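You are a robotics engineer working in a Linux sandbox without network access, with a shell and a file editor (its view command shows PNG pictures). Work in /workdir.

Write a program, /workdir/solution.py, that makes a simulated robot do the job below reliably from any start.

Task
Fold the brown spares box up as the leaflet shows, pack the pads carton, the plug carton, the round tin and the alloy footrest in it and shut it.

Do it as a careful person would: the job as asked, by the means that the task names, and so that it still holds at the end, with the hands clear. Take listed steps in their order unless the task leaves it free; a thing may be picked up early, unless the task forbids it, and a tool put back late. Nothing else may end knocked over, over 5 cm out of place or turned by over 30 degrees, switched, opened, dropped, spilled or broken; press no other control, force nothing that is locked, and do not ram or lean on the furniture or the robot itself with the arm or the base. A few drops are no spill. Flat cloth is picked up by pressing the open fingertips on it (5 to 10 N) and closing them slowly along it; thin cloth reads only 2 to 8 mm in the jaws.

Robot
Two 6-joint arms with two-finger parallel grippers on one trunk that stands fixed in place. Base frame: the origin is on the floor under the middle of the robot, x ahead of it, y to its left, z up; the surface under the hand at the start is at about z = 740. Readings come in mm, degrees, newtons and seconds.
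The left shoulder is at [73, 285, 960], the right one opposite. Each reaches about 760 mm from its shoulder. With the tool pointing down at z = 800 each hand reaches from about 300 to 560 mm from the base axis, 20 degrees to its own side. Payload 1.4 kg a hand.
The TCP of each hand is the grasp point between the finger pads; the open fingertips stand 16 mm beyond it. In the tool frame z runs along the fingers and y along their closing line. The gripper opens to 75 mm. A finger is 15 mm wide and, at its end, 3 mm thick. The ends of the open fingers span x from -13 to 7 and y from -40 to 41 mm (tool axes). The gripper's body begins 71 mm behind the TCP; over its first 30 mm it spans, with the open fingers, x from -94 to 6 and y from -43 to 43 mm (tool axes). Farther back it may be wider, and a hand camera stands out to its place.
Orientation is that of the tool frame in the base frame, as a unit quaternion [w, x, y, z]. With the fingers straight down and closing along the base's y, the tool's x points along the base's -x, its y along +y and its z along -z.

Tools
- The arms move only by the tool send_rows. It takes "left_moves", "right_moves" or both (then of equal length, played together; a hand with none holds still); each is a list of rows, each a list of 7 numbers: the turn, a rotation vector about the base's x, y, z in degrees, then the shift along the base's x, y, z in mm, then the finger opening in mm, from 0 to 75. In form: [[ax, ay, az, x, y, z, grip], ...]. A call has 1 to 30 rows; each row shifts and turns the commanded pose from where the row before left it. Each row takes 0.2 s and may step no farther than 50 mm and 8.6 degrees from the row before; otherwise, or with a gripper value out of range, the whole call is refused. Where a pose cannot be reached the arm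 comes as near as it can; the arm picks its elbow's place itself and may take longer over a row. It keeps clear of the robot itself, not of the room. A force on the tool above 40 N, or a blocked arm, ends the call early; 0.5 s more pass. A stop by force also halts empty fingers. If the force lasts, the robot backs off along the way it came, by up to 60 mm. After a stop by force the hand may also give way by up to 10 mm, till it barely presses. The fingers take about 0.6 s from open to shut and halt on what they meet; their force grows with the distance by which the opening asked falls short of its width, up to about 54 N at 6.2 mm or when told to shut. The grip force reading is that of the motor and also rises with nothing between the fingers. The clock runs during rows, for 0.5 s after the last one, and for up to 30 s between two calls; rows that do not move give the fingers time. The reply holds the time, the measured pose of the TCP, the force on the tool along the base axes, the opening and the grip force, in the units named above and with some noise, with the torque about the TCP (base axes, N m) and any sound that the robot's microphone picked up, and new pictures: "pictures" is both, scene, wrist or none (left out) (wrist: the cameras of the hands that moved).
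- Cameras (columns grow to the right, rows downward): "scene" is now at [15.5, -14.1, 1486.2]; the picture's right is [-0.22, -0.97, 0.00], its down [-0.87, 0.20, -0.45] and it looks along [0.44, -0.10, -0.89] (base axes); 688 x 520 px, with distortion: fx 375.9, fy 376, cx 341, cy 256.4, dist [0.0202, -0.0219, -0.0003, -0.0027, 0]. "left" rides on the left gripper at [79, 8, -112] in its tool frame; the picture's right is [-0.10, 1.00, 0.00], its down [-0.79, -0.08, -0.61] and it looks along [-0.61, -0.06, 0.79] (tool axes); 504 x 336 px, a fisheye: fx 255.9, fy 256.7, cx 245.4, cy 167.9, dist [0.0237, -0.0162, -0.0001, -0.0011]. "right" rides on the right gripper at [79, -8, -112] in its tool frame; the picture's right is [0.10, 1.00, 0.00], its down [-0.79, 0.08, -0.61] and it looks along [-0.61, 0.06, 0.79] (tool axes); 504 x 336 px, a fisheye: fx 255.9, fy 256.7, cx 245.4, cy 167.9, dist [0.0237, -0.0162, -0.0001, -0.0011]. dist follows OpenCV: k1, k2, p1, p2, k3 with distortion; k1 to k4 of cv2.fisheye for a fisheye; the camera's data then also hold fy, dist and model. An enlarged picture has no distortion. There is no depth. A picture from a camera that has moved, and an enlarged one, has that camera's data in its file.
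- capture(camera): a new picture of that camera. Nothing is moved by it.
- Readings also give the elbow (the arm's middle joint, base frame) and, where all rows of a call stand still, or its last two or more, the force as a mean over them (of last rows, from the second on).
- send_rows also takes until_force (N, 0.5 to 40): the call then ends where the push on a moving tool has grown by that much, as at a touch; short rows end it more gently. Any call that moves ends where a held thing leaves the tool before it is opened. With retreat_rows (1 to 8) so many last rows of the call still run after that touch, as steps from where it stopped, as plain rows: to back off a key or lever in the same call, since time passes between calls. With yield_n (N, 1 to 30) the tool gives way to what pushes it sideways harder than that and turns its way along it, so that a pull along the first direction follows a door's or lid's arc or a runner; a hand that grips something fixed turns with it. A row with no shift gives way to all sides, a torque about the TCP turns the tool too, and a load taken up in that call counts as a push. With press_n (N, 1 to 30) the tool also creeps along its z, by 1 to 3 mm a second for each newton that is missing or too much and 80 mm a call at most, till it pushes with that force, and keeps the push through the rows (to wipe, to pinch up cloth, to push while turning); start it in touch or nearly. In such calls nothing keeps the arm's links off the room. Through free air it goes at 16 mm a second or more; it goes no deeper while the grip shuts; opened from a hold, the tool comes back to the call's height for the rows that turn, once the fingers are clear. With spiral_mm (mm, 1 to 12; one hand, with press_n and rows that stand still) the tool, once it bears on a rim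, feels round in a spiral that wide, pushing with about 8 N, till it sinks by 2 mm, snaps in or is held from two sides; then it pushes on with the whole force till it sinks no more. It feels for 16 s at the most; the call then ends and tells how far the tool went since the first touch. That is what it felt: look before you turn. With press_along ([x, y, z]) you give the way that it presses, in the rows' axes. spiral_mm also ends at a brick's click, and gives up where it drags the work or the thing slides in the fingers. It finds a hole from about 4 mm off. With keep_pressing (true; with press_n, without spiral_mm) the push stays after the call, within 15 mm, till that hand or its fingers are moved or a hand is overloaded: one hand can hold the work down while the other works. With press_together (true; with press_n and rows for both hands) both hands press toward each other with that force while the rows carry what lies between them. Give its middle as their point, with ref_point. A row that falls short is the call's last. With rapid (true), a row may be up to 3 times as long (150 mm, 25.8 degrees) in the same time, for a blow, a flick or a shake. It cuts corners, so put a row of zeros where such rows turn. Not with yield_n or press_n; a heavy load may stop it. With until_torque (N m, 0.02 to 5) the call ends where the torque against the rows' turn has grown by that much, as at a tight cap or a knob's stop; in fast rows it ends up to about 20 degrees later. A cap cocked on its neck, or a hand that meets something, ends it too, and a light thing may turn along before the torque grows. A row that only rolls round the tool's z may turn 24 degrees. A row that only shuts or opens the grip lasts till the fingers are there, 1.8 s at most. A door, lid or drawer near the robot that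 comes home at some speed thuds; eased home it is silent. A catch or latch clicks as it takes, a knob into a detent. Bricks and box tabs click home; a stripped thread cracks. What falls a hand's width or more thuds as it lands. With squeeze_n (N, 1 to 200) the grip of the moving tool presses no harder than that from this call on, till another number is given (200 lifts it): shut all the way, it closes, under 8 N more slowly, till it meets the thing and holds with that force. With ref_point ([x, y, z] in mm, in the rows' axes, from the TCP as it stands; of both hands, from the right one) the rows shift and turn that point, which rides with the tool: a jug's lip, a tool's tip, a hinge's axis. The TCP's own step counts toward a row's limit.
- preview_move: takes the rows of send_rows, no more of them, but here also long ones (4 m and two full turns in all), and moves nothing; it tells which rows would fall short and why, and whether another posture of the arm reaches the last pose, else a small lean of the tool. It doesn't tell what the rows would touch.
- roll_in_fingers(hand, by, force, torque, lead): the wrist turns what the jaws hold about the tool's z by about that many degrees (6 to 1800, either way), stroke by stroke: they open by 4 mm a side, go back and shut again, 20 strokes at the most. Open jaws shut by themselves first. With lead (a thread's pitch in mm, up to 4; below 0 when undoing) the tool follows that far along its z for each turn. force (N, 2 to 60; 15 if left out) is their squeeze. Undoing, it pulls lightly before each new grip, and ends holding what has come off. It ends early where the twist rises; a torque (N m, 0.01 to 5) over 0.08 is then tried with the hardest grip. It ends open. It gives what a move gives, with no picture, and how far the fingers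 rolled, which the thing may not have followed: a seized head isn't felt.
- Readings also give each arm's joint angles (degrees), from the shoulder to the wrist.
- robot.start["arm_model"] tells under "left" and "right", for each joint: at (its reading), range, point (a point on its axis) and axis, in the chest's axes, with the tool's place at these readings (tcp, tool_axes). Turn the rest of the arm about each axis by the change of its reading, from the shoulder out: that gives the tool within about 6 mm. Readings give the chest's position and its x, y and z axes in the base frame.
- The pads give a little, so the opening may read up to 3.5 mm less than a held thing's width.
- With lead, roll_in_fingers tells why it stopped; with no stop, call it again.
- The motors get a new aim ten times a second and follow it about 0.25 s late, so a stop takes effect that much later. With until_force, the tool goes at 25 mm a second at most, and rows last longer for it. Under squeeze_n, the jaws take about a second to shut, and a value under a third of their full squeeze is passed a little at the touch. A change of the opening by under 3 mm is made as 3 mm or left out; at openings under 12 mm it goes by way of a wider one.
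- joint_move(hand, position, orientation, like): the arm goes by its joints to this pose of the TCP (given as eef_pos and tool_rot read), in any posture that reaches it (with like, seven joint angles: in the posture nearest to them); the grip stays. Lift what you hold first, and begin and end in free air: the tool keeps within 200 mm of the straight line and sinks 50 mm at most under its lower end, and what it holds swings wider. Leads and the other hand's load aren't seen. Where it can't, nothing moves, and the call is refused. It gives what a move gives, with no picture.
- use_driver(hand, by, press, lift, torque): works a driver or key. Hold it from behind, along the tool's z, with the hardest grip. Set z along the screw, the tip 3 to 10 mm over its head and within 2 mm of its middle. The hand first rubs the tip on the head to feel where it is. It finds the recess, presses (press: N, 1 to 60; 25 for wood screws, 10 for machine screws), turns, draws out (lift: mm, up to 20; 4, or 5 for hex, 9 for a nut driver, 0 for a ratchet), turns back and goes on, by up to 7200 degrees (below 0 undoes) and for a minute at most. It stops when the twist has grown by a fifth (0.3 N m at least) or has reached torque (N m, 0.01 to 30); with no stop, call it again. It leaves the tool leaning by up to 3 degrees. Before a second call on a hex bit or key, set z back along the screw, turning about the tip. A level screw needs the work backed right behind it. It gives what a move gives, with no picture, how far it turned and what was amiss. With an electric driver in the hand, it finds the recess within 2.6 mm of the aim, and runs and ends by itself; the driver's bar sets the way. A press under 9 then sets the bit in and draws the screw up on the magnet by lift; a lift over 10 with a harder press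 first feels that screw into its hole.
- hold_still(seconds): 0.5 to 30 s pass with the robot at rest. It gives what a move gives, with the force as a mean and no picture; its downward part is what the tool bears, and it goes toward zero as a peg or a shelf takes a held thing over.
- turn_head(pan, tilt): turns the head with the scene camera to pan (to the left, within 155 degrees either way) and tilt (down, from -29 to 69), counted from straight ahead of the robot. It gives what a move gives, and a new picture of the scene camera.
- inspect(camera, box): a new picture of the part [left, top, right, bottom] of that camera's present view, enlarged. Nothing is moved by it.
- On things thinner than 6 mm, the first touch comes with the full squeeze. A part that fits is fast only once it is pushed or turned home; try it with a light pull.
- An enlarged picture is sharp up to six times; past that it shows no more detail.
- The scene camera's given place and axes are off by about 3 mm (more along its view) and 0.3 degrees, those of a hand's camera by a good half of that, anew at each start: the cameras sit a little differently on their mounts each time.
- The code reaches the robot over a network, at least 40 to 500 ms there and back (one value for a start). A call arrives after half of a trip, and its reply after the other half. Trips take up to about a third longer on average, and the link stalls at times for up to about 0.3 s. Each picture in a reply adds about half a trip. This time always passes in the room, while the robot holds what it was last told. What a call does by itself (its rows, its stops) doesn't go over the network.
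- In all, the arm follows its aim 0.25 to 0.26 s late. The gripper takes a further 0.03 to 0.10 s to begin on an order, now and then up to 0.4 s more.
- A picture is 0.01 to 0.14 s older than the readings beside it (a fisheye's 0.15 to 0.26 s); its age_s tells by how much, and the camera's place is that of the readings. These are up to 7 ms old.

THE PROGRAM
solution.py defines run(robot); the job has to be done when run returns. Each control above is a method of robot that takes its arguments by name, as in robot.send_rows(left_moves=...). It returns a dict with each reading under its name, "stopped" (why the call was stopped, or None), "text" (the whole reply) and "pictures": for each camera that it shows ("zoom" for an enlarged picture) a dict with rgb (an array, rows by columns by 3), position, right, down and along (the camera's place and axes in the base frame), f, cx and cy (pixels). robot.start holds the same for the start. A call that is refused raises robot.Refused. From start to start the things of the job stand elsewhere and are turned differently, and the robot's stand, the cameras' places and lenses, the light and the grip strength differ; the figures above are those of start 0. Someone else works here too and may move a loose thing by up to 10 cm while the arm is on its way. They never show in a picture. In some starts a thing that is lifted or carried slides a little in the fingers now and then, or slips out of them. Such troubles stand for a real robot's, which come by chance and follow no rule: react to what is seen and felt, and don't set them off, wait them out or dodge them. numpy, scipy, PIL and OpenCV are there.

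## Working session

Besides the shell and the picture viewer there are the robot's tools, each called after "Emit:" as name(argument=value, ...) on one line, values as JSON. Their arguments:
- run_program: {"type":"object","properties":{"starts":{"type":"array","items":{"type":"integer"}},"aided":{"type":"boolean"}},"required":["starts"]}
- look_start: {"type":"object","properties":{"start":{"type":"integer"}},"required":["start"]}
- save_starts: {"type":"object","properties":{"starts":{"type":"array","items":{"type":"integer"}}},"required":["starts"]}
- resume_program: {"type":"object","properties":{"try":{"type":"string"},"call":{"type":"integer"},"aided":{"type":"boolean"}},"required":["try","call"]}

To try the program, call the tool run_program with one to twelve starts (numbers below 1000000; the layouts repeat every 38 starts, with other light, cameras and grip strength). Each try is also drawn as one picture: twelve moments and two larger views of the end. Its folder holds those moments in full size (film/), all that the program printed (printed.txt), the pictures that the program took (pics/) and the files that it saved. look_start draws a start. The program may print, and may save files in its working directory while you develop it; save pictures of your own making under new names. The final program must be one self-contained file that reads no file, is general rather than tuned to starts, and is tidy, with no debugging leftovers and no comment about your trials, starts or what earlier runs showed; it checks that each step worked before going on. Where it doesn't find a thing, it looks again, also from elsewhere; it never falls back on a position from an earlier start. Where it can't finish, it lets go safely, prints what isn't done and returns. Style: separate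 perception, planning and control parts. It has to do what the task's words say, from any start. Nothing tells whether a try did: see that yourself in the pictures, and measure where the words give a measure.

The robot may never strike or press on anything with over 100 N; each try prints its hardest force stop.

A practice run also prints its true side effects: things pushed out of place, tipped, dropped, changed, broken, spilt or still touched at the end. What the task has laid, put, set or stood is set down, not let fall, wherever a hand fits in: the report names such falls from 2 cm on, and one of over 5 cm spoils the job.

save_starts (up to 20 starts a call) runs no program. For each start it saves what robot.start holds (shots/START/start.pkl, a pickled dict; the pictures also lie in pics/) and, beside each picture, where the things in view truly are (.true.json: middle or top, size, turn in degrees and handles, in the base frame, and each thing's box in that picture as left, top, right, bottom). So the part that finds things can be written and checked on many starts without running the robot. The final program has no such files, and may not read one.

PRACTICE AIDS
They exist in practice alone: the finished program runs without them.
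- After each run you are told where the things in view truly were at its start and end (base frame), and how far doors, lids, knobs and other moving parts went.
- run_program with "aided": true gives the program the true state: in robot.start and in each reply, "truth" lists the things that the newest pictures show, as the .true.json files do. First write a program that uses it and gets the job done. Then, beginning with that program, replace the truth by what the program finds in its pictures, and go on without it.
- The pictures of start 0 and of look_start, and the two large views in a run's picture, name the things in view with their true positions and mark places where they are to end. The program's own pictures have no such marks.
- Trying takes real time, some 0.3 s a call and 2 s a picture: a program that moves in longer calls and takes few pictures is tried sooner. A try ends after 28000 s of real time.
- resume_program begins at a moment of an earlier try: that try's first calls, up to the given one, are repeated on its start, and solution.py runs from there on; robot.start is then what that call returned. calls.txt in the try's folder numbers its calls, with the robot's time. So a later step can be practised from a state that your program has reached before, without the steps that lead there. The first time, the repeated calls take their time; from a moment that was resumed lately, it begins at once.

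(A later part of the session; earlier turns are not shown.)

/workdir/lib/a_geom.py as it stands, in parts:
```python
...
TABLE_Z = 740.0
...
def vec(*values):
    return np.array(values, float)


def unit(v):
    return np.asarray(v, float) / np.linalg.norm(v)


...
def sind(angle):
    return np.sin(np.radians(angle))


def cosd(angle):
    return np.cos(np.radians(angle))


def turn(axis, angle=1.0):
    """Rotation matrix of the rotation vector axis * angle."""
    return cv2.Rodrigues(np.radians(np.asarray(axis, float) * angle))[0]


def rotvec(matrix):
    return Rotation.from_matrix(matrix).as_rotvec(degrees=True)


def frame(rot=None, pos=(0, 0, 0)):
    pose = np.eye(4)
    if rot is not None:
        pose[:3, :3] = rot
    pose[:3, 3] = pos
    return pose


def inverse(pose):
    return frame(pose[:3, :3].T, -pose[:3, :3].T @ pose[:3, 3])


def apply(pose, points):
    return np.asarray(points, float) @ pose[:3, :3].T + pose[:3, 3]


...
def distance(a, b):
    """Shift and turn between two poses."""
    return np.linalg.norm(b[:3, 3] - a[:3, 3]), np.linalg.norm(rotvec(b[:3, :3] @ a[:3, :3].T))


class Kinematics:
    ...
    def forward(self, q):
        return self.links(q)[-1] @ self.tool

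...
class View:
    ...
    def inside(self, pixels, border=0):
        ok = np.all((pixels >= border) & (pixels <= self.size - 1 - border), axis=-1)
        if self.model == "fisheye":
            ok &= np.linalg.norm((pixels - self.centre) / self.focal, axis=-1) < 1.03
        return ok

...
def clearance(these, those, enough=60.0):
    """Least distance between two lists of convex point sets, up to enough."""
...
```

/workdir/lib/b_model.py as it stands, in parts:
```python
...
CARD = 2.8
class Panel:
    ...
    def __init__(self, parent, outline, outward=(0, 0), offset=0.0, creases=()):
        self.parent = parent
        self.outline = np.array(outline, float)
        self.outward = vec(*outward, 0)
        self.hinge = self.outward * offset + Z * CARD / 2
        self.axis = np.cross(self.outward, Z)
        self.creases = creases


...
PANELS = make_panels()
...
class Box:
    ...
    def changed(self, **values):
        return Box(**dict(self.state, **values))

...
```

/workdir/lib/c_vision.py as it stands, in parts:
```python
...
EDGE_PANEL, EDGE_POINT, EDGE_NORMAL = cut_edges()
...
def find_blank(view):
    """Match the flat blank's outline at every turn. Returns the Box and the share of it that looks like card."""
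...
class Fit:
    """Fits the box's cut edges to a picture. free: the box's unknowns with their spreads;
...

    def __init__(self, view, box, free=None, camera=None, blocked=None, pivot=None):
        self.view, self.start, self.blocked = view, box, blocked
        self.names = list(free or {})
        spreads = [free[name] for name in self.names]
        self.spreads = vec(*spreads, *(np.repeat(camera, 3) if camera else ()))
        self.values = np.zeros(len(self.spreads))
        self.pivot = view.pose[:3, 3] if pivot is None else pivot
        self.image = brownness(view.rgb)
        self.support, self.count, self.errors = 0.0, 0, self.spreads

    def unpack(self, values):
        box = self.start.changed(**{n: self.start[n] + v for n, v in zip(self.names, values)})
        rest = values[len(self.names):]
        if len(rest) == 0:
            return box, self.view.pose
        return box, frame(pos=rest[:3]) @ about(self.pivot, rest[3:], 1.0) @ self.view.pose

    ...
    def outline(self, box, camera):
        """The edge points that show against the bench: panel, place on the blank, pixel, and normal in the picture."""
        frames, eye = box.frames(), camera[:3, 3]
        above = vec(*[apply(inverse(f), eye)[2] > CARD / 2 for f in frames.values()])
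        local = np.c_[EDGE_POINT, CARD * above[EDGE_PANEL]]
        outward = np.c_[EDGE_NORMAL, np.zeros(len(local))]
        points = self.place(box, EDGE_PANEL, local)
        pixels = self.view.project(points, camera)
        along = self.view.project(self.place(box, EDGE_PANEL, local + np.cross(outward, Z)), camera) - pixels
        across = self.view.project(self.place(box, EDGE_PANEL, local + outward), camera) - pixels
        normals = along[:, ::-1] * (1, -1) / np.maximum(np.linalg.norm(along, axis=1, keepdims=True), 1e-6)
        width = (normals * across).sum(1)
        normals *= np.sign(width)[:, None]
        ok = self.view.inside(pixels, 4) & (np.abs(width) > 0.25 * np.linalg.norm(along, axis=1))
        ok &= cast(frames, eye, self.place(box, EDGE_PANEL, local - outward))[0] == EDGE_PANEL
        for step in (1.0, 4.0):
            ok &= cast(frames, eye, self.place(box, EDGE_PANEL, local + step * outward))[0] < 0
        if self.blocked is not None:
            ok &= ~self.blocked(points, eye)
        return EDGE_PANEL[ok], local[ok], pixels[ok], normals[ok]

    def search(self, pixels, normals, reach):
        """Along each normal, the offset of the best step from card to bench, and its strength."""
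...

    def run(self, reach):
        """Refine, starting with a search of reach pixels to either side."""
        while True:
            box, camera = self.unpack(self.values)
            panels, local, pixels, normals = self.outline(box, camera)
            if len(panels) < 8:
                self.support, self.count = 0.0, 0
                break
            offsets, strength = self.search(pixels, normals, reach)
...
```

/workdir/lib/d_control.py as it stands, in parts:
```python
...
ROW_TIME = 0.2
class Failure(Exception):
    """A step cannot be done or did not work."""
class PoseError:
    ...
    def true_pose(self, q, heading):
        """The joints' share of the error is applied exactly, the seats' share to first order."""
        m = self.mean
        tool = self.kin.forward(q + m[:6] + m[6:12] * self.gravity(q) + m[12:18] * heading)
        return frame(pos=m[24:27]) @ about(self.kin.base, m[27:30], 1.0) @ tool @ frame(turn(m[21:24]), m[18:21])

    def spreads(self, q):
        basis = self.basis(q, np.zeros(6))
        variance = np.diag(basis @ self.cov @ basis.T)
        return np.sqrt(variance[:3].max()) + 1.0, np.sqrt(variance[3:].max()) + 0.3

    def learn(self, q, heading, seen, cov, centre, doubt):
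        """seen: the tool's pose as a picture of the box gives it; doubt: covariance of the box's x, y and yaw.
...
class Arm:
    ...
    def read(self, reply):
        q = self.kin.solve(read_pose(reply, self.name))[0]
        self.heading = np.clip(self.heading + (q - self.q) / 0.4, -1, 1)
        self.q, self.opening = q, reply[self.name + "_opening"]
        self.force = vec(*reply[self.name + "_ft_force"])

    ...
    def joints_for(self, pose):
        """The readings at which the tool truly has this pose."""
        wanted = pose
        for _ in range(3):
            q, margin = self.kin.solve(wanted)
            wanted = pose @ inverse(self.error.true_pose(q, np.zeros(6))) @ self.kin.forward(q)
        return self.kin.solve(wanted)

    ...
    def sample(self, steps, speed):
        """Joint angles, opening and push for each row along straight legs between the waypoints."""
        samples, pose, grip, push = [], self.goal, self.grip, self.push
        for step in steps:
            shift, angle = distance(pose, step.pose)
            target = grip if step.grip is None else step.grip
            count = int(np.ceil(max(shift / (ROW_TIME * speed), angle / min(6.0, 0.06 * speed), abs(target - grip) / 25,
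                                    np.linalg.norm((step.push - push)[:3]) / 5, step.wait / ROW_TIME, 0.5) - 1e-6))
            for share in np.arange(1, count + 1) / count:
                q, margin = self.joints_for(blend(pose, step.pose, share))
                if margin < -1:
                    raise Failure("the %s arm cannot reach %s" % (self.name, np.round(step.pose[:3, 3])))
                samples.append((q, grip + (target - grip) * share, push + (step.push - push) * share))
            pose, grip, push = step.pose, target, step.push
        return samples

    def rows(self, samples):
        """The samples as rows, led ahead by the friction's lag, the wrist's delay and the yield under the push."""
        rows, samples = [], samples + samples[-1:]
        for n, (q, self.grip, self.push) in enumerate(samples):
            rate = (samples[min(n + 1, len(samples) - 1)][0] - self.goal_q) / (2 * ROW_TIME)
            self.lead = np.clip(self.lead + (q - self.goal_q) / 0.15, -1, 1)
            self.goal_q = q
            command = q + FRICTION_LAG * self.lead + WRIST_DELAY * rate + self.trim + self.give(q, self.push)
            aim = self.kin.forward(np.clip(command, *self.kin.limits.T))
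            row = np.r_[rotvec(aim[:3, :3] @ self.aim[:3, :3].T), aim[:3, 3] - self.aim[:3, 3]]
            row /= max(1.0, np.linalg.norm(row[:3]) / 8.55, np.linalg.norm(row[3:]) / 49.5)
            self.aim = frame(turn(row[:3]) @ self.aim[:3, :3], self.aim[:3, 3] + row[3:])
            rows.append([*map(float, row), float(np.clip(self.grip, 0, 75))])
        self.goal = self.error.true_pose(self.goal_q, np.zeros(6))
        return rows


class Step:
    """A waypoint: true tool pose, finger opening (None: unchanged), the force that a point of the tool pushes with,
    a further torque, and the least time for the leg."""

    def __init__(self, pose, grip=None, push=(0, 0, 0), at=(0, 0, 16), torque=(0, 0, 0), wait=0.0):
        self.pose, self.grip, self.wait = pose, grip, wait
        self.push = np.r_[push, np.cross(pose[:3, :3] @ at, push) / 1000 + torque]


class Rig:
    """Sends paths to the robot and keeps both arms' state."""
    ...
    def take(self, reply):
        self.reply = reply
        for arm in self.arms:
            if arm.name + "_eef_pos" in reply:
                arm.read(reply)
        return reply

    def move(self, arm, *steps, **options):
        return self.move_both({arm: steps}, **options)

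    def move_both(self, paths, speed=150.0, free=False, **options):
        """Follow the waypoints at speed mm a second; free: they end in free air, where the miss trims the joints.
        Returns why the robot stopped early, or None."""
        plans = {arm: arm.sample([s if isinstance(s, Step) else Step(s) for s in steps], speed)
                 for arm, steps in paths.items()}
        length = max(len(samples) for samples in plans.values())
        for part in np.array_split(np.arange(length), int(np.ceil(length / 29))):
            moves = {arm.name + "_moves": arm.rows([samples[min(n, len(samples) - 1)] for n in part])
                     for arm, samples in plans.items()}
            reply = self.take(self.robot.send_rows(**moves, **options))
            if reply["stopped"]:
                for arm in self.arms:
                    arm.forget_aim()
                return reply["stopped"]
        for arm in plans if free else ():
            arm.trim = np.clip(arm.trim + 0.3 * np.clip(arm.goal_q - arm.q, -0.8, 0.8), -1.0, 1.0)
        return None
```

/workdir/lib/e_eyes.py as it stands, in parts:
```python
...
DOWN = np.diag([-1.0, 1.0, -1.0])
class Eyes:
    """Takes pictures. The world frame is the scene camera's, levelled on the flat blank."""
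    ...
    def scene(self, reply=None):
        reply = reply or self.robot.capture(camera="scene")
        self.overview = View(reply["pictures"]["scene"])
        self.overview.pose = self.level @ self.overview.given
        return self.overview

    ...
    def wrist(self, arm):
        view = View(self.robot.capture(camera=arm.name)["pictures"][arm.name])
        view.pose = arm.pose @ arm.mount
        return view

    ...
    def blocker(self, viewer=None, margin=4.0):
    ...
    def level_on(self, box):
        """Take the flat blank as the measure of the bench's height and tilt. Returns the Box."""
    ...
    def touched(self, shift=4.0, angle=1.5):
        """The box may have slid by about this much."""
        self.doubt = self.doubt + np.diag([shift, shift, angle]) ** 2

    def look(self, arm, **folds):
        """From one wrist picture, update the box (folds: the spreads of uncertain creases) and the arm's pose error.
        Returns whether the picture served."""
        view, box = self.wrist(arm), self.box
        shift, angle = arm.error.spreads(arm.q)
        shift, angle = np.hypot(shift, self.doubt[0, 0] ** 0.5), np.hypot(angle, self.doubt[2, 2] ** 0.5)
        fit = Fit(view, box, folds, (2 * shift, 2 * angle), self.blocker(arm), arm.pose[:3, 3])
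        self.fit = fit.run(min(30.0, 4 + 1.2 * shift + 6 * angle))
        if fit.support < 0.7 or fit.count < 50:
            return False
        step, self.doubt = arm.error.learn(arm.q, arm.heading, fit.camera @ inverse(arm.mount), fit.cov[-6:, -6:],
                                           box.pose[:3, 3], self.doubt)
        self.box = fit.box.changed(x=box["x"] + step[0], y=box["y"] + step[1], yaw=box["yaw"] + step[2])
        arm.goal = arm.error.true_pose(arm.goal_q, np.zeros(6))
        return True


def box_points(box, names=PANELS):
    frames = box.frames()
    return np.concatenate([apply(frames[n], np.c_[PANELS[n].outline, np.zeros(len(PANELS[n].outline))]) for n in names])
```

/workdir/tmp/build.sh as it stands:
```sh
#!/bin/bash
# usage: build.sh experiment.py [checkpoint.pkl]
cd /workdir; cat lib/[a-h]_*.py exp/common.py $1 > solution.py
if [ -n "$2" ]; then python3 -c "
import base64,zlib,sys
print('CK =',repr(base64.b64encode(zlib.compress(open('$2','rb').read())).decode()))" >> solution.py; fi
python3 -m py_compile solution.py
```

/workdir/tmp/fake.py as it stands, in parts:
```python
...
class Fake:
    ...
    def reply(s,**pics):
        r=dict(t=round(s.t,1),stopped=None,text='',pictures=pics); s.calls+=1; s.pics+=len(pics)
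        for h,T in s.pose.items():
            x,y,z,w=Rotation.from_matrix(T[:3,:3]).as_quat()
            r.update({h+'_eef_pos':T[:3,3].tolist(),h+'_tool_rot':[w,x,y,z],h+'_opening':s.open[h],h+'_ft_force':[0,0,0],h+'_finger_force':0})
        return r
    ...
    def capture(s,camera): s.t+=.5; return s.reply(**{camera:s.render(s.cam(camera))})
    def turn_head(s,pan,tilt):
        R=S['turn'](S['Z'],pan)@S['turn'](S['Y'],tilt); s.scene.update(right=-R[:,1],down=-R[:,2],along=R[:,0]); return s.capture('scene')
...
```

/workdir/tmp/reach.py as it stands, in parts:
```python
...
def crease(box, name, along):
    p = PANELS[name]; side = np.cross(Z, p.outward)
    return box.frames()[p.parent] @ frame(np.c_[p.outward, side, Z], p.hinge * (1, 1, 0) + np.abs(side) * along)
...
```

```bash
cd /workdir; python3 - <<'E'
import re
s=open('lib/b_model.py').read()
s=s.replace("""        self.axis = np.cross(self.outward, Z)
""","""        self.axis = np.cross(self.outward, Z)
        self.depth = (self.outline @ self.outward[:2]).max() - offset
""")
s+='''
    def slabs(self, names=PANELS):
        """The panels as convex point sets in the world."""
        frames = self.frames()
        return [apply(frames[n], [(x, y, z) for x, y in PANELS[n].outline for z in (0, CARD)]) for n in names]


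def carried(name):
    """A panel and all those that hang on it."""
    return [name] + [n for child, panel in PANELS.items() if panel.parent == name for n in carried(child)]
'''
open('lib/b_model.py','w').write(s)

s=open('lib/c_vision.py').read()
s=s.replace("def __init__(self, view, box, free=None, camera=None, blocked=None, pivot=None):\n        self.view, self.start, self.blocked = view, box, blocked\n",
"def __init__(self, view, box, free=None, camera=None, blocked=None, pivot=None, skip=()):\n        self.view, self.start, self.blocked = view, box, blocked\n        self.used = np.array([name not in skip for name in PANELS])[EDGE_PANEL]\n")
s=s.replace("ok = self.view.inside(pixels, 4) & (","ok = self.used & self.view.inside(pixels, 4) & (")
s=s.replace('''    def run(self, reach):''','''    def scan(self, name, angles):
        """The fold of one crease at which the edges that hang on it fit best."""
        box, camera = self.unpack(self.values)
        self.used = np.isin(EDGE_PANEL, [list(PANELS).index(n) for n in carried(name)])
        scores = []
        for angle in angles:
            _, _, pixels, normals = self.outline(box.changed(**{name: angle}), camera)
            strength = self.search(pixels, normals, 2.5)[1] if len(pixels) else np.zeros(0)
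            scores.append(np.clip(strength - 8, -8, 20).sum())
        return float(angles[np.argmax(scores)])

    def run(self, reach):''')
open('lib/c_vision.py','w').write(s)

s=open('lib/e_eyes.py').read()
a=s.index("    def look(self, arm"); b=s.index("def box_points")
s=s[:a]+'''    def look(self, arm, **folds):
        """From one wrist picture, update the box and the arm's pose error. folds: for the creases that have been
        worked, the least and greatest likely angle. Returns whether the picture served."""
        view, box, blocked, pivot = self.wrist(arm), self.box, self.blocker(arm), arm.pose[:3, 3]
        shift, angle = arm.error.spreads(arm.q)
        shift, angle = np.hypot(shift, self.doubt[0, 0] ** 0.5), np.hypot(angle, self.doubt[2, 2] ** 0.5)
        reach = min(30.0, 4 + 1.2 * shift + 6 * angle)
        bent = {name: 2.0 for name in PANELS if abs(box[name]) > 1 or name in folds}
        if folds:
            skip = [n for name in folds for n in carried(name)]
            fit = Fit(view, box, {}, (2 * shift, 2 * angle), blocked, pivot, skip).run(reach)
            view.pose, reach = fit.camera, 4.0
            for name, (low, high) in folds.items():
                box = box.changed(**{name: Fit(view, box, blocked=blocked).scan(name, np.arange(low, high + 1, 2.0))})
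        self.fit = fit = Fit(view, box, bent, (2 * shift, 2 * angle), blocked, pivot).run(reach)
        if fit.support < 0.7 or fit.count < 40:
            return False
        step, self.doubt = arm.error.learn(arm.q, arm.heading, fit.camera @ inverse(arm.mount), fit.cov[-6:, -6:],
                                           box.pose[:3, 3], self.doubt)
        self.box = fit.box.changed(x=box["x"] + step[0], y=box["y"] + step[1], yaw=box["yaw"] + step[2])
        arm.goal = arm.error.true_pose(arm.goal_q, np.zeros(6))
        return True


'''+s[b:]
open('lib/e_eyes.py','w').write(s)

s=open('lib/d_control.py').read()
s=s.replace('''        for step in steps:
            shift, angle = distance(pose, step.pose)
''','''        for step in steps:
            shift, angle = distance(pose, step.pose)
''')
s=s.replace('''    def rows(self, samples):''','''    def swing(self, poses, grip, speed):
        """Samples that go from pose to pose by the joints."""
        samples, q = [], self.goal_q
        for pose in poses:
            target, margin = self.joints_for(pose)
            if margin < -1:
                raise Failure("the %s arm cannot reach %s" % (self.name, np.round(pose[:3, 3])))
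            shift, angle = distance(self.kin.forward(q), self.kin.forward(target))
            count = int(max(shift / (ROW_TIME * speed), angle / 7, np.abs(target - q).max() / 7)) + 1
            samples += [(q + (target - q) * share, grip, np.zeros(6)) for share in np.arange(1, count + 1) / count]
            q = target
        return samples

    def rows(self, samples):''')
s=s.replace('''        plans = {arm: arm.sample([s if isinstance(s, Step) else Step(s) for s in steps], speed)
                 for arm, steps in paths.items()}
''','''        return self.play({arm: arm.sample([s if isinstance(s, Step) else Step(s) for s in steps], speed)
                          for arm, steps in paths.items()}, free, **options)

    def play(self, plans, free=False, **options):
''')
open('lib/d_control.py','w').write(s)
E
cat > lib/f_plan.py <<'E'


# ======================================================================
# Planning: hand poses and paths, worked out from the box as it is seen
# ======================================================================

TIP = vec(1.5, 0, 16)


def hand(yaw, lean, tip, at=TIP):
    """A tool pose with its point at on tip; lean: the direction that the fingers point to, and how far from down."""
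    rot = turn(vec(sind(lean[0]), -cosd(lean[0]), 0), lean[1]) @ turn(Z, yaw) @ DOWN
    return frame(rot, vec(*tip) - rot @ at)


def raised(pose, height):
    return frame(pos=Z * height) @ pose


def drawn_back(pose, length):
    return pose @ frame(pos=-Z * length)


def free_way(arm, target, grip, obstacles, speed):
    """Samples that take the arm to the target clear of the obstacles, over the top where need be."""
    def room(q):
        hulls = arm.hulls(arm.error.true_pose(q, np.zeros(6)), max(grip, arm.grip))
        return min(clearance(hulls, obstacles, 25.0), min(hull[:, 2].min() for hull in hulls[:5]) - TABLE_Z)

    needed = min(room(arm.goal_q), room(arm.joints_for(target)[0]), 25.0) - 3
    best = None
    for height in (0, 120, 190, 260, 330):
        lifted = [raised(pose, TABLE_Z + height - pose[2, 3]) for pose in (arm.goal, target)
                  if pose[2, 3] < TABLE_Z + height - 10]
        samples = arm.swing([pose for pose in lifted if arm.margin(pose) > 0] + [target], grip, speed)
        least = min(room(q) for q, _, _ in samples)
        if least >= needed:
            return samples
        if best is None or least > best[0]:
            best = least, samples
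    if best[0] <= 0 < needed:
        raise Failure("the %s arm finds no free way" % arm.name)
    return best[1]


class Straddle:
    """The jaws across a crease whose inner panel lies on the bench: u runs outward from the crease, z up from the
    bench, and lean tips the hand inward. sense is 1 if the tool's +y finger is the outer one."""

    def __init__(self, box, name, along, sense, tilt=0.0):
        panel = PANELS[name]
        side = np.cross(Z, panel.outward)
        place = frame(np.c_[panel.outward, side, Z], panel.hinge * (1, 1, 0) + np.abs(side) * along)
        self.frame = box.frames()[panel.parent] @ place
        self.depth = min(panel.depth, 50.9) if name == "inner" else panel.depth
        self.angle, self.sense, self.tilt = box[name], sense, tilt

    def pose(self, lean, u, z, at):
        rot = turn(Y, -lean) @ turn(Z, -90 * self.sense) @ DOWN @ turn(Y, self.tilt)
        return self.frame @ frame(rot, vec(u, 0, z) - rot @ at)

    def heel(self, opening):
        """The inner fingertip's outer corner, in the tool frame."""
        return TIP - Y * self.sense * (opening / 2 + 3)

    def standing(self, lean, inset, opening, press=0.0, height=CARD, at=None):
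        """The inner fingertip on the inner panel, its heel inset from the crease."""
        heel = self.heel(opening)
        return Step(self.pose(lean, -inset, height, heel), opening, -Z * press, heel if at is None else at)

    def pinching(self, lean, radius, press=0.0, grip=None, wait=0.0):
        """The fingertips on the panel's faces, radius from the crease."""
        pose = self.pose(lean, -radius * sind(lean), CARD / 2 + radius * cosd(lean), TIP)
        return Step(pose, grip, -Z * press, wait=wait)

    def leans(self, arm):
        """The least and the greatest lean that the arm reaches."""
        span = []
        for way in (range(0, -24, -2), range(0, 64, 2)):
            last = None
            for lean in way:
                if min(arm.margin(self.pinching(lean, 25).pose), arm.margin(self.standing(lean, 15, 50).pose)) < 2:
                    break
                last = lean
            span.append(last)
        return span

    def entry(self, height):
        """The open jaws over the panel's edge."""
        edge = self.depth * cosd(self.angle) + CARD / 2 * sind(self.angle)
        gap = 3.5 if self.angle < 12 else 6.0
        opening = min(75.0, edge + gap + 24)
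        return self.standing(-2.7, opening + 3 - edge - gap, opening, height=height), opening + 3 - edge - gap, gap

    def stroke(self, top, press):
        """Set down, close on the panel's edge and tip the hand over to the lean top. The jaws keep closing, so that
        the inner fingertip slides towards the crease and its friction sets the squeeze."""
        step, inset, gap = self.entry(CARD + 6)
        opening = step.grip
        steps = [step, self.standing(-2.7, inset, opening, 0, at=TIP), self.standing(-2.7, inset, opening, press, at=TIP)]
        for _ in range(3):
            opening -= (gap + 5.6) / 3
            inset -= 5.6 / 3
            steps.append(self.standing(-2.7, inset, opening + 0.0, press, at=self.heel(opening) * (1, 0.5, 1)))
        overlap = self.depth * sind(self.angle + 2.7) + inset * sind(2.7)
        rows = int(np.ceil((top + 2.7) / 5.9))
        for lean, heel in zip(np.linspace(-2.7, top, rows + 1)[1:], np.linspace(inset, 4.0, rows + 1)[1:]):
            rise = np.clip(overlap + heel * sind(lean), 0, 0.9 * self.depth)
            opening = np.sqrt(self.depth ** 2 - rise ** 2) + heel * cosd(lean) - 3
            steps.append(self.standing(lean, heel, opening - 2, press))
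        return steps

    def let_go(self, lean, opening):
        wide = min(75.0, max(opening + 12, self.depth + 14))
        return [self.standing(lean, 5, opening, 10), self.standing(lean, 5, wide, 6), self.standing(lean, 5, wide, 6),
                self.standing(lean, 6, wide), self.standing(lean, 8, wide, height=20)]
E
cat > exp/common.py <<'E'


# ---------------------------------------------------------------- development helpers
import json, time
np.set_printoptions(linewidth=220, suppress=True, precision=1)
LOGF = open('log.txt', 'w')
SHORT = {'left side':'near','right side':'far','left front ear':'near_front','right front ear':'far_front','left back ear':'near_back','right back ear':'far_back','front wall':'front','wall top':'top','inner wall':'inner','back wall':'back','lid':'lid','lid flap':'flap','left lid wing':'near_wing','right lid wing':'far_wing'}
def log(*a):
    LOGF.write(' '.join(str(x) for x in a) + '\n'); LOGF.flush()
def truth_of(reply):
    t = reply.get('truth') or []
    if isinstance(t, dict): t = t.get('things', [])
    out = {}
    for x in t:
        n = x['name']
        if n == 'brown spares box': out['box'] = (*x['centre'], x['yaw'], x['tilt'])
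        elif n[17:] in SHORT and abs(x['now']) > 1.9: out[SHORT[n[17:]]] = x['now']
    return out
LAST = {}
def tell(rig, tag, arm=None, ref=None, at=(1.5, 0, 16)):
    s = f"[{rig.reply.get('t')}] {tag}"
    if arm is not None:
        ref = inverse(ref) if ref is not None else np.eye(4)
        tip = apply(ref @ arm.pose, at)
        s += f" {arm.name[0]} g {arm.opening} gF {rig.reply.get(arm.name + '_finger_force'):.0f} tip {tip.round()} off {(tip - apply(ref @ arm.goal, at)).round()} rot {rotvec(arm.pose[:3, :3] @ arm.goal[:3, :3].T).round()} F {arm.force.round()}"
    T = truth_of(rig.reply); now = {k: T.get(k, 0) for k in list(T) + list(LAST)} if T else {}
    new = {k: v for k, v in now.items() if np.abs(np.subtract(v, LAST.get(k, 0))).max() > 1.01}; LAST.update(new)
    text = rig.reply.get('text') or ''; k = text.lower().find('sound')
    log(s.replace('. ', ' ').replace('.]', ']').replace('  ', ' '), '|', ' '.join(f'{k}={v:.0f}' if k != 'box' else '(%d %d %d %d %d)' % v for k, v in new.items()), rig.reply.get('stopped') or '', text[k:k + 80].split('\n')[0] if k >= 0 else '')
def seen(eyes, arm, ok, names=()):
    b = eyes.box; T = truth_of(eyes.rig.reply)
    log('   look', arm.name[0], ok, 'n', eyes.fit.count, 'sup %.2f' % eyes.fit.support, 'miss', getattr(arm.error, 'miss', np.zeros(1)).round(), 'box %.0f %.0f %.1f' % (b['x'], b['y'], b['yaw']), ' '.join('%s %.0f(%.0f)' % (k, b[k], T.get(k, 0)) for k in names))

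import pickle, base64, io, zlib, os
class Counted:
    def __init__(self, robot, calls=0): self._r, self.calls, self.start, self.Refused = robot, calls, robot.start, robot.Refused
    def __getattr__(self, name):
        f = getattr(self._r, name)
        def g(*a, **k):
            self.calls += 1
            return f(*a, **k)
        return g
def _flat(o, seen):
    if isinstance(o, Counted): return ('@robot',)
    if type(o).__name__ in ('function', 'Fit'): return None
    if isinstance(o, np.ndarray): return None if o.size > 50000 else o
    if globals().get(type(o).__name__) is type(o):
        if id(o) in seen: return ('@ref', id(o))
        seen.add(id(o)); return ('@obj', id(o), type(o).__name__, _flat(o.__dict__, seen))
    if isinstance(o, dict): return {k: _flat(v, seen) for k, v in o.items()}
    if isinstance(o, (list, tuple)): return type(o)(_flat(v, seen) for v in o)
    return o
def _unflat(o, seen, robot):
    if isinstance(o, tuple) and o and isinstance(o[0], str) and o[0][:1] == '@':
        if o[0] == '@robot': return robot
        if o[0] == '@ref': return seen[o[1]]
        x = seen[o[1]] = object.__new__(globals()[o[2]]); x.__dict__.update(_unflat(o[3], seen, robot)); return x
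    if isinstance(o, dict): return {k: _unflat(v, seen, robot) for k, v in o.items()}
    if isinstance(o, (list, tuple)): return type(o)(_unflat(v, seen, robot) for v in o)
    return o
def checkpoint(name, job):
    robot = job.rig.robot
    open(f'ck_{name}_{robot.calls}.pkl', 'wb').write(pickle.dumps((robot.calls, _flat(job, set())))); log('CHECKPOINT', name, robot.calls)
def restore(robot):
    robot = Counted(robot)
    robot.calls, job = pickle.loads(zlib.decompress(base64.b64decode(CK)))
    job = _unflat(job, {}, robot)
    job.rig.take(robot.capture(camera='scene'))
    return job
CK = None
E
cat > lib/g_hands.py <<'E'


# ======================================================================
# The job: moving about, looking and shifting the box
# ======================================================================

PARK = {"left": frame(DOWN, (250, 520, 1000)), "right": frame(DOWN, (250, -480, 1000))}
SURVEY = {"left": ((-20, (0, 15), (20, 120, 110)), (-80, (-90, 30), (-20, 20, 80)),
                   (30, (0, 10), (-40, 200, 80)), (-90, (0, 25), (-120, 60, 70))),
          "right": ((40, (40, 20), (-30, -80, 110)), (90, (0, 30), (-120, 0, 70)),
                    (90, (90, 35), (0, -60, 80)), (0, (60, 25), (-40, -140, 80)))}


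class Worker:
    """The robot at the bench: what all steps of the job share."""

    def __init__(self, robot):
        self.rig = Rig(robot)
        self.eyes = Eyes(self.rig)
        self.left, self.right = self.rig.arms

    @property
    def box(self):
        return self.eyes.box

    def obstacles(self, arm):
        other = self.rig.other(arm)
        return other.hulls(other.pose, other.opening) + (self.box.slabs() if self.box else [])

    def travel(self, arm, pose, grip=None, speed=200.0):
        samples = free_way(arm, pose, arm.grip if grip is None else grip, self.obstacles(arm), speed)
        if self.rig.play({arm: samples}, free=True):
            raise Failure("the %s arm was stopped on its way" % arm.name)

    def park(self, arm):
        self.travel(arm, PARK[arm.name])

    def look(self, arm, **folds):
        ok = self.eyes.look(arm, **folds)
        seen(self.eyes, arm, ok, folds)  # dev
        return ok

    def find_box(self):
        self.rig.move_both({arm: [PARK[arm.name]] for arm in self.rig.arms}, speed=220)
        box, _ = find_blank(self.eyes.scene(self.rig.take(self.rig.robot.turn_head(pan=12, tilt=62))))
        self.eyes.level_on(box)

    def survey(self, arm):
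        """Learn the arm's pose error from several views of the blank."""
        for yaw, lean, tip in SURVEY[arm.name]:
            pose = self.box.pose @ hand(yaw, lean, tip)
            if arm.margin(pose) > 2:
                self.travel(arm, pose)
                self.look(arm)

    def drag(self, x, y):
        """Slide the flat blank under the left fingertips."""
        arm, shift = self.left, vec(x - self.box["x"], y - self.box["y"], 0)
        start = self.box.pose @ hand(-60, (0, 0), (-30, 30, CARD))
        end = frame(pos=shift) @ start
        self.travel(arm, raised(start, 25), 75)
        self.rig.move(arm, raised(start, 3), Step(start, push=-Z * 7), Step(end, push=-Z * 7, wait=1.0), end,
                      raised(end, 70), speed=80)
        tell(self.rig, "dragged")  # dev
        self.eyes.box = self.box.changed(x=x, y=y)
        self.eyes.touched(10, 3)
        self.look(arm)
E
cat > exp/e6.py <<'E'
def lever(job, name, along, sense, top, press):
    a, rig = job.left, job.rig
    S = Straddle(job.box, name, along, sense); a0 = S.angle
    steps = S.stroke(top, press)
    rig.move(a, S.entry(CARD + 12)[0], speed=120)
    rig.move(a, *steps[:6], speed=100, squeeze_n=200); tell(rig, f'{name} shut {steps[5].grip:.1f}', a, S.frame, S.heel(a.opening))
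    rig.move(a, *steps[6:], speed=150); tell(rig, f'lever {top} {steps[-1].grip:.1f}', a, S.frame, S.heel(a.opening))
    rig.move(a, *S.let_go(top, a.grip), S.entry(70)[0]); tell(rig, 'up')
    job.eyes.touched(5, 2)
    job.look(a, **{name: (0, 60)})
def run(robot):
    job = Worker(Counted(robot)); job.find_box(); job.survey(job.left); job.drag(360, 150)
    checkpoint('dragged', job)
    for name, along, sense, press in (('far', 20, 1, 18), ('near', 20, -1, 12), ('far_wing', 235, 1, 24), ('near_wing', 235, -1, 18), ('flap', 0, 1, 15)):
        job.travel(job.left, Straddle(job.box, name, along, sense).entry(60)[0].pose, 75); job.look(job.left)
        lever(job, name, along, sense, 32, press)
        lever(job, name, along, sense, 44, press)
    checkpoint('levered', job)
E
tmp/build.sh exp/e6.py && python3 tmp/fake.py 31; tail -5 /tmp/dry/log.txt
```

```text
dry run ended: t 155 calls 74 pics 22
[148.5] flap shut 62.4 l g 62.40816903728323 gF 0 tip [-25 19 -29] off [ -4 19 -32] rot [-0 4 -0] F [0 0 0] |   
[151.1] lever 44 41.4 l g 41.446146887655914 gF 0 tip [-21 19 -38] off [-17 19 -41] rot [-6 3 2] F [0 0 0] |   
[154.9] up |   
   look l True n 152 sup 0.99 miss [-0. -0.  1. -0.  0. -0.] box 431 77 -3.0 flap 0(0)
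CHECKPOINT levered 74
```

Emit:
run_program(starts=[31], aided=true)

```text
start 31: the program crashed; ended at 82 s after 36 calls; force stops 0; side effects: spares box is still touched; picture: runs/017_start31/film.png
truly, at the start (base frame, mm): brown spares box middle [432.0, 77.0, 741.0], turned -3.0 degrees; pads carton middle [396.0, -259.0, 750.0], turned 18.0 degrees; brown spares box inside top [432.0, 79.0, 743.0], turned -3.0 degrees; plug carton middle [460.0, -370.0, 750.0], turned -86.0 degrees; round tin middle [233.0, -145.0, 750.0], turned 157.0 degrees; alloy footrest middle [436.0, -174.0, 750.0], turned -15.0 degrees; brown spares box left side middle [314.0, 84.0, 741.0], turned to 0.0 degrees (shut 90.0, open 0.0); brown spares box left front ear middle [308.0, -29.0, 741.0], turned to -0.0 degrees (shut 90.0, open 0.0); brown spares box left back ear middle [320.0, 196.0, 741.0], turned to 0.0 degrees (shut 90.0, open 0.0); brown spares box front wall middle [426.0, -36.0, 741.0], turned to -0.0 degrees (shut 90.0, open 0.0); brown spares box wall top middle [424.0, -66.0, 741.0], turned to -0.0 degrees (shut 90.0, open 0.0); brown spares box inner wall middle [423.0, -95.0, 741.0], turned to -0.0 degrees (shut 90.0, open 0.0); brown spares box back wall middle [438.0, 191.0, 741.0], turned to -0.0 degrees (shut 90.0, open 0.0); brown spares box left lid wing middle [336.0, 308.0, 741.0], turned to 0.0 degrees (shut 90.0, open 0.0); brown spares box right side middle [550.0, 71.0, 741.0], turned to 0.0 degrees (shut 90.0, open 0.0); brown spares box right front ear middle [544.0, -41.0, 741.0], turned to -0.0 degrees (shut 90.0, open 0.0)
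truly, at the end (base frame, mm): brown spares box middle [382.0, 114.0, 741.0], turned -8.0 degrees; pads carton middle [396.0, -259.0, 750.0], turned 18.0 degrees; brown spares box inside top [382.0, 116.0, 743.0], turned -8.0 degrees; plug carton middle [460.0, -370.0, 750.0], turned -86.0 degrees; round tin middle [233.0, -145.0, 750.0], turned 157.0 degrees; alloy footrest middle [436.0, -174.0, 750.0], turned -15.0 degrees; brown spares box left side middle [265.0, 131.0, 741.0], turned to 0.0 degrees (shut 90.0, open 0.0); brown spares box left back ear middle [281.0, 242.0, 742.0], turned to 0.3 degrees (shut 90.0, open 0.0); brown spares box back wall middle [398.0, 226.0, 741.0], turned to 0.0 degrees (shut 90.0, open 0.0); brown spares box left front ear middle [249.0, 19.0, 742.0], turned to 0.4 degrees (shut 90.0, open 0.0); brown spares box front wall middle [366.0, 2.0, 742.0], turned to 0.4 degrees (shut 90.0, open 0.0); brown spares box wall top middle [361.0, -28.0, 742.0], turned to -0.0 degrees (shut 90.0, open 0.0); brown spares box left lid wing middle [307.0, 352.0, 742.0], turned to 0.1 degrees (shut 90.0, open 0.0); brown spares box right side middle [499.0, 97.0, 743.0], turned to 3.4 degrees (shut 90.0, open 0.0); brown spares box inner wall middle [357.0, -57.0, 742.0], turned to -0.1 degrees (shut 90.0, open 0.0); brown spares box lid middle [413.0, 333.0, 742.0], turned to -0.0 degrees (shut 90.0, open 0.0)
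truly, parts that move: brown spares box left side turns from 90 (shut) to 0 (open) degrees: 0 at the start, 0 to 0.5 on the way, 0 at the end; brown spares box left front ear turns from 90 (shut) to 0 (open) degrees: -0 at the start, -0 to 0.4 on the way, 0.4 at the end; brown spares box left back ear turns from 90 (shut) to 0 (open) degrees: 0 at the start, 0 to 0.3 on the way, 0.3 at the end; brown spares box front wall turns from 90 (shut) to 0 (open) degrees: -0 at the start, -0 to 0.4 on the way, 0.4 at the end; brown spares box wall top turns from 90 (shut) to 0 (open) degrees: -0 at the start, -0 to -0 on the way, -0 at the end; brown spares box inner wall turns from 90 (shut) to 0 (open) degrees: -0 at the start, -0.1 to -0 on the way, -0.1 at the end; brown spares box back wall turns from 90 (shut) to 0 (open) degrees: -0 at the start, -0 to 0.1 on the way, 0 at the end; brown spares box left lid wing turns from 90 (shut) to 0 (open) degrees: 0 at the start, 0 to 0.1 on the way, 0.1 at the end
Traceback (most recent call last):
  File "solution.py", line 1141, in run
    lever(job, name, along, sense, 44, press)
    ~~~~~^^^^^^^^^^^^^^^^^^^^^^^^^^^^^^^^^^^^
  File "solution.py", line 1132, in lever
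    rig.move(a, *S.let_go(top, a.grip), S.entry(70)[0]); tell(rig, 'up')
    ~~~~~~~~^^^^^^^^^^^^^^^^^^^^^^^^^^^^^^^^^^^^^^^^^^^
  File "solution.py", line 749, in move
    return self.move_both({arm: steps}, **options)
           ~~~~~~~~~~~~~~^^^^^^^^^^^^^^^^^^^^^^^^^
  File "solution.py", line 754, in move_both
    return self.play({arm: arm.sample([s if isinstance(s, Step) else Step(s) for s in steps], speed)
                           ~~~~~~~~~~^^^^^^^^^^^^^^^^^^^^^^^^^^^^^^^^^^^^^^^^^^^^^^^^^^^^^^^^^^^^^^^
  File "solution.py", line 685, in sample
    raise Failure("the %s arm cannot reach %s" % (self.name, np.round(step.pose[:3, 3])))
<run_path>.Failure: the left arm cannot reach [291. 153. 797.]
```

```bash
cd /workdir; cat runs/017*/log.txt; grep -n "def " solution.py | wc -l; wc -l solution.py
```

```text
   look l True n 191 sup 0.98 miss [ 5. -0.  0. -1. -3.  3.] box 435 84 -2.9 
   look l True n 177 sup 1.00 miss [-4.  4.  0.  0. -0.  0.] box 435 84 -2.9 
   look l True n 140 sup 1.00 miss [-3.  1.  1.  0.  0.  0.] box 435 84 -2.9 
   look l True n 141 sup 1.00 miss [ 0.  1.  3. -0. -0.  0.] box 435 84 -2.9 
[31.5] dragged | (379 114 741 -7 0)  
   look l True n 136 sup 0.96 miss [-27.  24.  -1.  -0.  -0.   4.] box 382 123 -7.2 
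CHECKPOINT dragged 14
   look l True n 141 sup 1.00 miss [-1.  0. -0. -0. -0.  0.] box 382 123 -7.2 
[40.1] far shut 65.9 l g 66.1 gF 0 tip [-15 -2  2] off [ 1 -2 -1] rot [ 0 0 -0] F [-5 1 18] | (381 114 741 -7 0)  
[42.4] lever 32 51.0 l g 50.0 gF 0 tip [-7 -1 -1] off [-4 -1 -4] rot [ 0 -0 -0] F [-2 -2 17] |   
[46.1] up | (379 115 741 -8 0)  
   look l True n 154 sup 1.00 miss [-1.  1. -1.  0.  0.  0.] box 383 122 -7.5 far 1(0)
[51.9] far shut 65.9 l g 66.1 gF 0 tip [-16 -0  2] off [ 0 -0 -1] rot [ 0 0 -0] F [-4 0 17] | (382 115 741 -8 0)  
[54.6] lever 44 50.3 l g 50.8 gF 0 tip [-8 1 -2] off [-4 1 -5] rot [ 1 -1 0] F [-7 1 21] | (380 114 741 -8 0) far=3  
[58.6] up | (382 115 741 -8 0)  
   look l True n 144 sup 1.00 miss [-3.  1.  1. -0. -0.  1.] box 386 122 -8.0 far 6(3)
   look l True n 155 sup 0.99 miss [ 1.  1.  0.  0. -0.  0.] box 385 122 -8.1 
[67.8] near shut 65.9 l g 66.2 gF 2 tip [-15 -1  3] off [ 2 -1 0] rot [0 0 0] F [ 2 -3 13] |   
[70.1] lever 32 51.0 l g 52.7 gF 0 tip [-7 -1 4] off [-2 -1 2] rot [ 1 0 -1] F [-2 -0 12] |   
[73.6] up |   
   look l True n 164 sup 0.99 miss [-0.  1.  1.  0.  0.  0.] box 386 121 -8.1 near 2(0)
[79.5] near shut 65.9 l g 65.5 gF 2 tip [-14 -0  3] off [ 2 -0 0] rot [ 0 0 -0] F [ 3 -2 13] |   
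[82.1] lever 44 50.1 l g 51.3 gF 0 tip [-8 -0 4] off [-3 -0 2] rot [ 0 -0 -1] F [-2 1 10] |   
125
1142 solution.py
```

```bash
cd /workdir; cut -c1-150 runs/012*/log.txt | sed 's/rot \[[^]]*\]//' | head -30; cat exp/e1.py | head -30; grep -i drag -A2 runs/010*/log.txt | cut -c1-200
```

```text
look left True n 96 sup 1.00 miss [ 2.5 -3.9  0.2 -0.4 -0.9 -0.1] box 382.3 91.0 -4.7 {}
[61.4] above g 75.1 gF 0.1  l tip [-17.8  -1.2  13.2] off [-0.8 -1.2  3.2] F [ 0.  -0.3  2.6] (378 84 741 -5 0) 
[63.7] down g 74.5 gF 0.1  l tip [-20.2  -0.3   2.7] off [-3.2 -0.3 -0.3] F [-6.8  1.4 24.9] (378 84 741 -5 0) 
[65.1] shut g 65.0 gF 9.2  l tip [-15.6  -0.6   1.3] off [ 0.4 -0.6 -1.6] F [ 6.7 -2.6 19.8] (380 84 741 -5 0) 
[67.0] wait g 65.0 gF 8.7  l tip [-15.6  -0.6   1.3] off [ 0.4 -0.6 -1.6] F [ 5.4 -3.2 20. ] (380 84 741 -5 0) 
[68.3] phi 2 g 64.8 gF 8.4  l tip [-15.8  -1.2   1.4] off [-0.8 -1.2 -1.6] F [ 4.6 -3.3 19. ] (380 84 741 -5 0) far=5.8 
[70.0] phi 7 g 61.2 gF 16.2  l tip [-13.8  -0.5   1.2] off [-0.5 -0.5 -2. ] F [ 4.  -3.3 18.8] (379 84 741 -5 0) far=11.5 
[71.3] phi 12 g 60.8 gF 13.4  l tip [-14.2  -0.4   1.1] off [-1.  -0.4 -2.3] F [ 3.9 -1.8 18.4] (379 84 741 -5 0) far=17.4 
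[72.8] phi 16 g 60.5 gF 11.0  l tip [-14.5  -0.7   0.9] off [-1.3 -0.7 -2.6] F [ 2.3 -1.  19.7] (379 84 741 -5 0) far=21.9 
[73.9] phi 20 g 60.1 gF 8.9  l tip [-14.4  -0.3   0.8] off [-1.2 -0.3 -2.9] F [ 1.3 -0.7 19.4] (379 84 741 -5 0) far=26.5 
[75.7] phi 24 g 45.5 gF 0.2  l tip [-10.3   0.5   0.6] off [-3.5  0.5 -6.1] F [-0.7  0.2 19.1] (379 84 741 -5 0) far=9.0 
[77.6] open g 74.3 gF 0.0  l tip [-8.6 -0.9  2.3] off [ 6.5 -0.9 -0.7] F [-4.4  2.4  6. ] (380 83 741 -5 0) far=9.0 
[79.9] up (379 84 741 -5 0) far=9.0 
look left True n 87 sup 1.00 miss [-1.6  0.3 -0.3 -0.3 -0.3 -0.1] box 383.5 91.7 -4.7 {}
[83.2] above g 74.7 gF 0.1  l tip [-20.3   0.7   9.7] off [-3.3  0.7 -0.3] F [-5.4  0.8  1.5] (379 84 741 -5 0) far=9.0 
[85.5] down g 74.3 gF 0.1  l tip [-20.1   0.4   2.6] off [-3.1  0.4 -0.4] F [-1.  -0.4 19.8] (379 84 741 -5 0) far=9.0 
[86.9] shut g 63.5 gF 6.3  l tip [-15.7   0.3   1.2] off [-0.4  0.3 -1.7] F [ 2.6 -2.  14.7] (380 84 741 -5 0) far=9.5 
[88.8] wait g 63.4 gF 5.6  l tip [-15.6   0.3   1.3] off [-0.4  0.3 -1.6] F [ 3.  -2.1 14.2] (380 84 741 -5 0) far=9.5 
[90.0] phi 2 g 63.2 gF 4.5  l tip [-16.2  -0.4   1.2] off [-2.8 -0.4 -1.8] F [ 4.5 -3.2 14.8] (380 84 741 -5 0) far=14.6 
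[92.0] phi 12.1 g 57.1 gF 4.5  l tip [-13.   -0.4   1. ] off [-2.4 -0.4 -2.6] F [ 1.9 -1.7 15. ] (377 84 741 -5 0) far=25.7 
[93.8] phi 20 g 54.0 gF 7.1  l tip [-11.7  -0.6   1.2] off [-2.3 -0.6 -3.3] F [ 2.9 -1.8 14.4] (376 84 741 -5 0) far=33.1 
[95.6] phi 28 g 50.2 gF 5.4  l tip [-9.5 -0.3  1. ] off [-1.2 -0.3 -4.8] F [ 0.8 -0.9 13.7] (374 85 741 -5 0) far=36.5 
[97.3] phi 36 g 48.2 gF 5.9  l tip [-8.3 -0.9  1.9] off [ 0.  -0.9 -4.9] F [ 2.3 -1.4 13.1] (374 85 741 -5 0) far=44.7 
[98.8] phi 45 g 48.2 gF 6.1  l tip [-9.6 -0.8  1.2] off [-0.2 -0.8 -5.9] F [-0.4 -0.2 14.4] (374 85 741 -5 0) far=53.4 
[100.3] phi 55 g 48.1 gF 6.2  l tip [-10.2  -0.6   1.2] off [ 0.4 -0.6 -6. ] F [ 1.1  1.  15.2] (374 85 741 -5 0) far=64.1 
[102.1] open g 74.7 gF 0.0  l tip [-7.9 -1.1  2.7] off [ 5.6 -1.1 -0.3] F [ 0.2  0.5 -0.9] (374 85 741 -5 0) far=28.7 
[105.4] up (373 85 742 -5 0) far=28.7 
[111.2] later (373 85 742 -5 0) far=28.7 
CHECKPOINT lifted 61
def run(robot):
    robot = Counted(robot)
    if CK:
        rig, eyes, box = restore(robot)
    else:
        rig, eyes, box = begin(robot)
        calibrate(rig, eyes, box)
        rig.take(robot.capture(camera='scene'))
        checkpoint('cal', robot, rig, eyes, box)
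    L, R = rig.arms; B = box.pose
    H = lambda z: B @ hand(-80, (-85, 35), (-35, 45, z), at=(6, 0, 16))
    rig.move(L, Step(H(25), 60)); rig.settle(L, within=2); rig.move(L, Step(H(3)), Step(H(2), push=(0, 0, -12)), speed=50); tell(rig, 'hold', L, box, (6,0,16))
    at = (6, 37.5, 16)
    f = lambda a, b: B[:3, :3] @ vec(a, 0, b)
    for alpha, Fh in ((10, 5), (3, 7), (25, 7)):
        def P(x, z, al=alpha):
            rot = turn(Y, -al) @ turn(X, 20) @ turn(Z, 90) @ DOWN
            return B @ frame(rot, vec(x, -40, z) - rot @ vec(*at))
        rig.move(R, Step(P(-156, 50), 75), P(-154, 10)); rig.settle(R, within=2); tell(rig, 'above', R, box, at)
        rig.move(R, Step(P(-152, 0.5), push=f(0, -2)), speed=30); tell(rig, 'down', R, box, at)
        rig.move(R, Step(P(-144, 0.5), push=f(0, -2)), Step(P(-144, 0.5), push=f(Fh, -1)), speed=30); tell(rig, 'in', R, box, at)
        robot.inspect(camera='right', box=[250, 70, 410, 190])
        for th in (4, 8, 14, 22, 32, 45, 60):
            rig.move(R, Step(P(-91.5 - 53 * cosd(th), 1.4 + 53 * sind(th)), push=f(Fh * cosd(th) + 1.5 * sind(th), -Fh * sind(th) + 1.5 * cosd(th))), speed=40); tell(rig, f'arc {th}', R, box, at)
            if th in (8, 32): robot.inspect(camera='right', box=[250, 70, 410, 190])
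            if th > 10 and truth_of(rig.reply).get('near', 0) < 2: break
        rig.move(R, P(-160, 70)); tell(rig, 'released', L, box, (6,0,16))
        if truth_of(rig.reply).get('near', 0) > 5: break
    rig.take(robot.hold_still(seconds=3)); tell(rig, 'later')
[54.2] dragged g 74.9 gF 0.0 rot [-1.6 -2.4 -0.5] l tip [14.4 34.1  5.1] off [14.4 -5.9  2.1] F [ 7.3 -2.5  4.1] (379 84 741 -5 0) 
look left True n 140 sup 0.94 miss [-30.3   7.1   0.1   0.4   0.7   7.8] box 383.3 90.1 -4.7 {}
CHECKPOINT dragged 29
look left True n 108 sup 0.99 miss [ 3.1 -2.6  0.8 -0.5 -0.   0.1] box 381.7 91.1 -4.8 {}
[61.0] above g 75.1 gF 0.0 rot [0.4 0.5 0.6] l tip [-14.2  -3.1   9.3] off [ 2.8 -3.1 -0.7] F [1.  0.2 3.3] (378 84 741 -5 0) 
```

```bash
cd /workdir; python3 - <<'E'
s=open('lib/f_plan.py').read()
a=s.index("    def entry(self, height):")
s=s[:a]+'''    @property
    def edge(self):
        return self.depth * cosd(self.angle) + CARD / 2 * sind(self.angle)

    def entry(self, height, press=0.0):
        """The open jaws over the panel's edge."""
        gap = 3.5 if self.angle < 12 else 6.0
        opening = min(75.0, self.edge + gap + 22)
        return self.standing(-2.7, opening + 3 - self.edge - gap, opening, press, height, TIP)

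    def bite(self, press):
        """Set both fingertips down and close them until the outer one bears on the panel's edge."""
        opening = self.entry(CARD).grip - 8
        step = self.standing(-2.7, opening + 3 - self.edge, opening, press, at=self.heel(opening) * (1, 0.5, 1))
        return [self.entry(CARD + 5), self.entry(CARD, press), Step(step.pose, opening - 14, step.push, wait=0.4),
                Step(step.pose, opening - 14, step.push, wait=1.0)]

    def stroke(self, opening, top, press):
        """Tip the hand inward about its inner fingertip, from the opening at which it bit, to the lean top."""
        inset = opening + 3 - self.edge
        overlap = self.depth * sind(self.angle + 2.7) + inset * sind(2.7)
        rows = int(np.ceil((top + 2.7) / 4.5))
        steps = []
        for lean in np.linspace(-2.7, top, rows + 1)[1:]:
            heel = max(4.5, inset - 0.15 * (lean + 2.7))
            rise = np.clip(overlap + heel * sind(lean), 0, 0.9 * self.depth)
            steps.append(self.standing(lean, heel, np.sqrt(self.depth ** 2 - rise ** 2) + heel * cosd(lean) - 3, press))
        for step in steps:
            step.grip = max(0.0, steps[-1].grip - 10)
        return steps

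    def let_go(self, lean, opening):
        wide = min(75.0, max(opening + 12, self.depth + 14))
        return [self.standing(lean, 8, opening, 10), self.standing(lean, 8, wide, 6), self.standing(lean, 8, wide, 6),
                self.standing(lean, 8, wide), self.standing(lean - 6, 8, wide, height=15)]
'''
open('lib/f_plan.py','w').write(s)
s=open('lib/d_control.py').read()
s=s.replace("""        self.push = np.r_[push, np.cross(pose[:3, :3] @ at, push) / 1000 + torque]""","""        self.push = push if len(push) == 6 else np.r_[push, np.cross(pose[:3, :3] @ at, push) / 1000]""")
s=s.replace("at=(0, 0, 16), torque=(0, 0, 0), wait=0.0)","at=(0, 0, 16), wait=0.0)")
s=s.replace('''the force that a point of the tool pushes with,
    a further torque, and the least time for the leg."""''','''the force that the tool's point at pushes with
    (or force and torque about the TCP), and the least time for the leg."""''')
open('lib/d_control.py','w').write(s)
s=open('lib/g_hands.py').read()
s=s.replace("""        self.rig.move(arm, raised(start, 3), Step(start, push=-Z * 7), Step(end, push=-Z * 7, wait=1.0), end,
                      raised(end, 70), speed=80)""","""        push = 12 * (0.5 * unit(shift) - Z)
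        self.rig.move(arm, raised(start, 3), Step(start, push=-Z * 12), Step(start, push=push), Step(end, push=push),
                      Step(end, push=push, wait=0.4), Step(end, push=-Z * 12), end, raised(end, 70), speed=80)""")
open('lib/g_hands.py','w').write(s)
E
cat > exp/e6.py <<'E'
def lever(job, name, along, sense, top, press, squeeze):
    a, rig = job.left, job.rig
    S = Straddle(job.box, name, along, sense); top = min(top, S.leans(a)[1])
    rig.move(a, S.entry(CARD + 12), speed=120)
    rig.move(a, *S.bite(press), speed=100, squeeze_n=squeeze); tell(rig, f'{name} shut', a, S.frame, S.heel(a.opening))
    steps = S.stroke(a.opening, top, press)
    rig.move(a, *steps, speed=150); tell(rig, f'lever {top} {steps[-1].grip + 10:.1f}', a, S.frame, S.heel(a.opening))
    rig.move(a, *S.let_go(top, a.opening), S.entry(70), squeeze_n=200); tell(rig, 'up')
    job.eyes.touched(5, 2)
    job.look(a, **{name: (0, 60)})
def run(robot):
    job = Worker(Counted(robot)); job.find_box(); job.survey(job.left); job.drag(360, 150)
    checkpoint('dragged', job)
    for name, along, sense, press, squeeze in (('far', 20, 1, 22, 12), ('near', 20, -1, 25, 16), ('far_wing', 235, 1, 25, 12), ('near_wing', 235, -1, 18, 9), ('flap', 0, 1, 25, 20)):
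        job.travel(job.left, Straddle(job.box, name, along, sense).entry(60).pose, 75); job.look(job.left)
        lever(job, name, along, sense, 36, press, squeeze)
        lever(job, name, along, sense, 56, press, squeeze)
    checkpoint('levered', job)
E
tmp/build.sh exp/e6.py && python3 tmp/fake.py 31
```

```text
dry run ended: t 176 calls 74 pics 22
```

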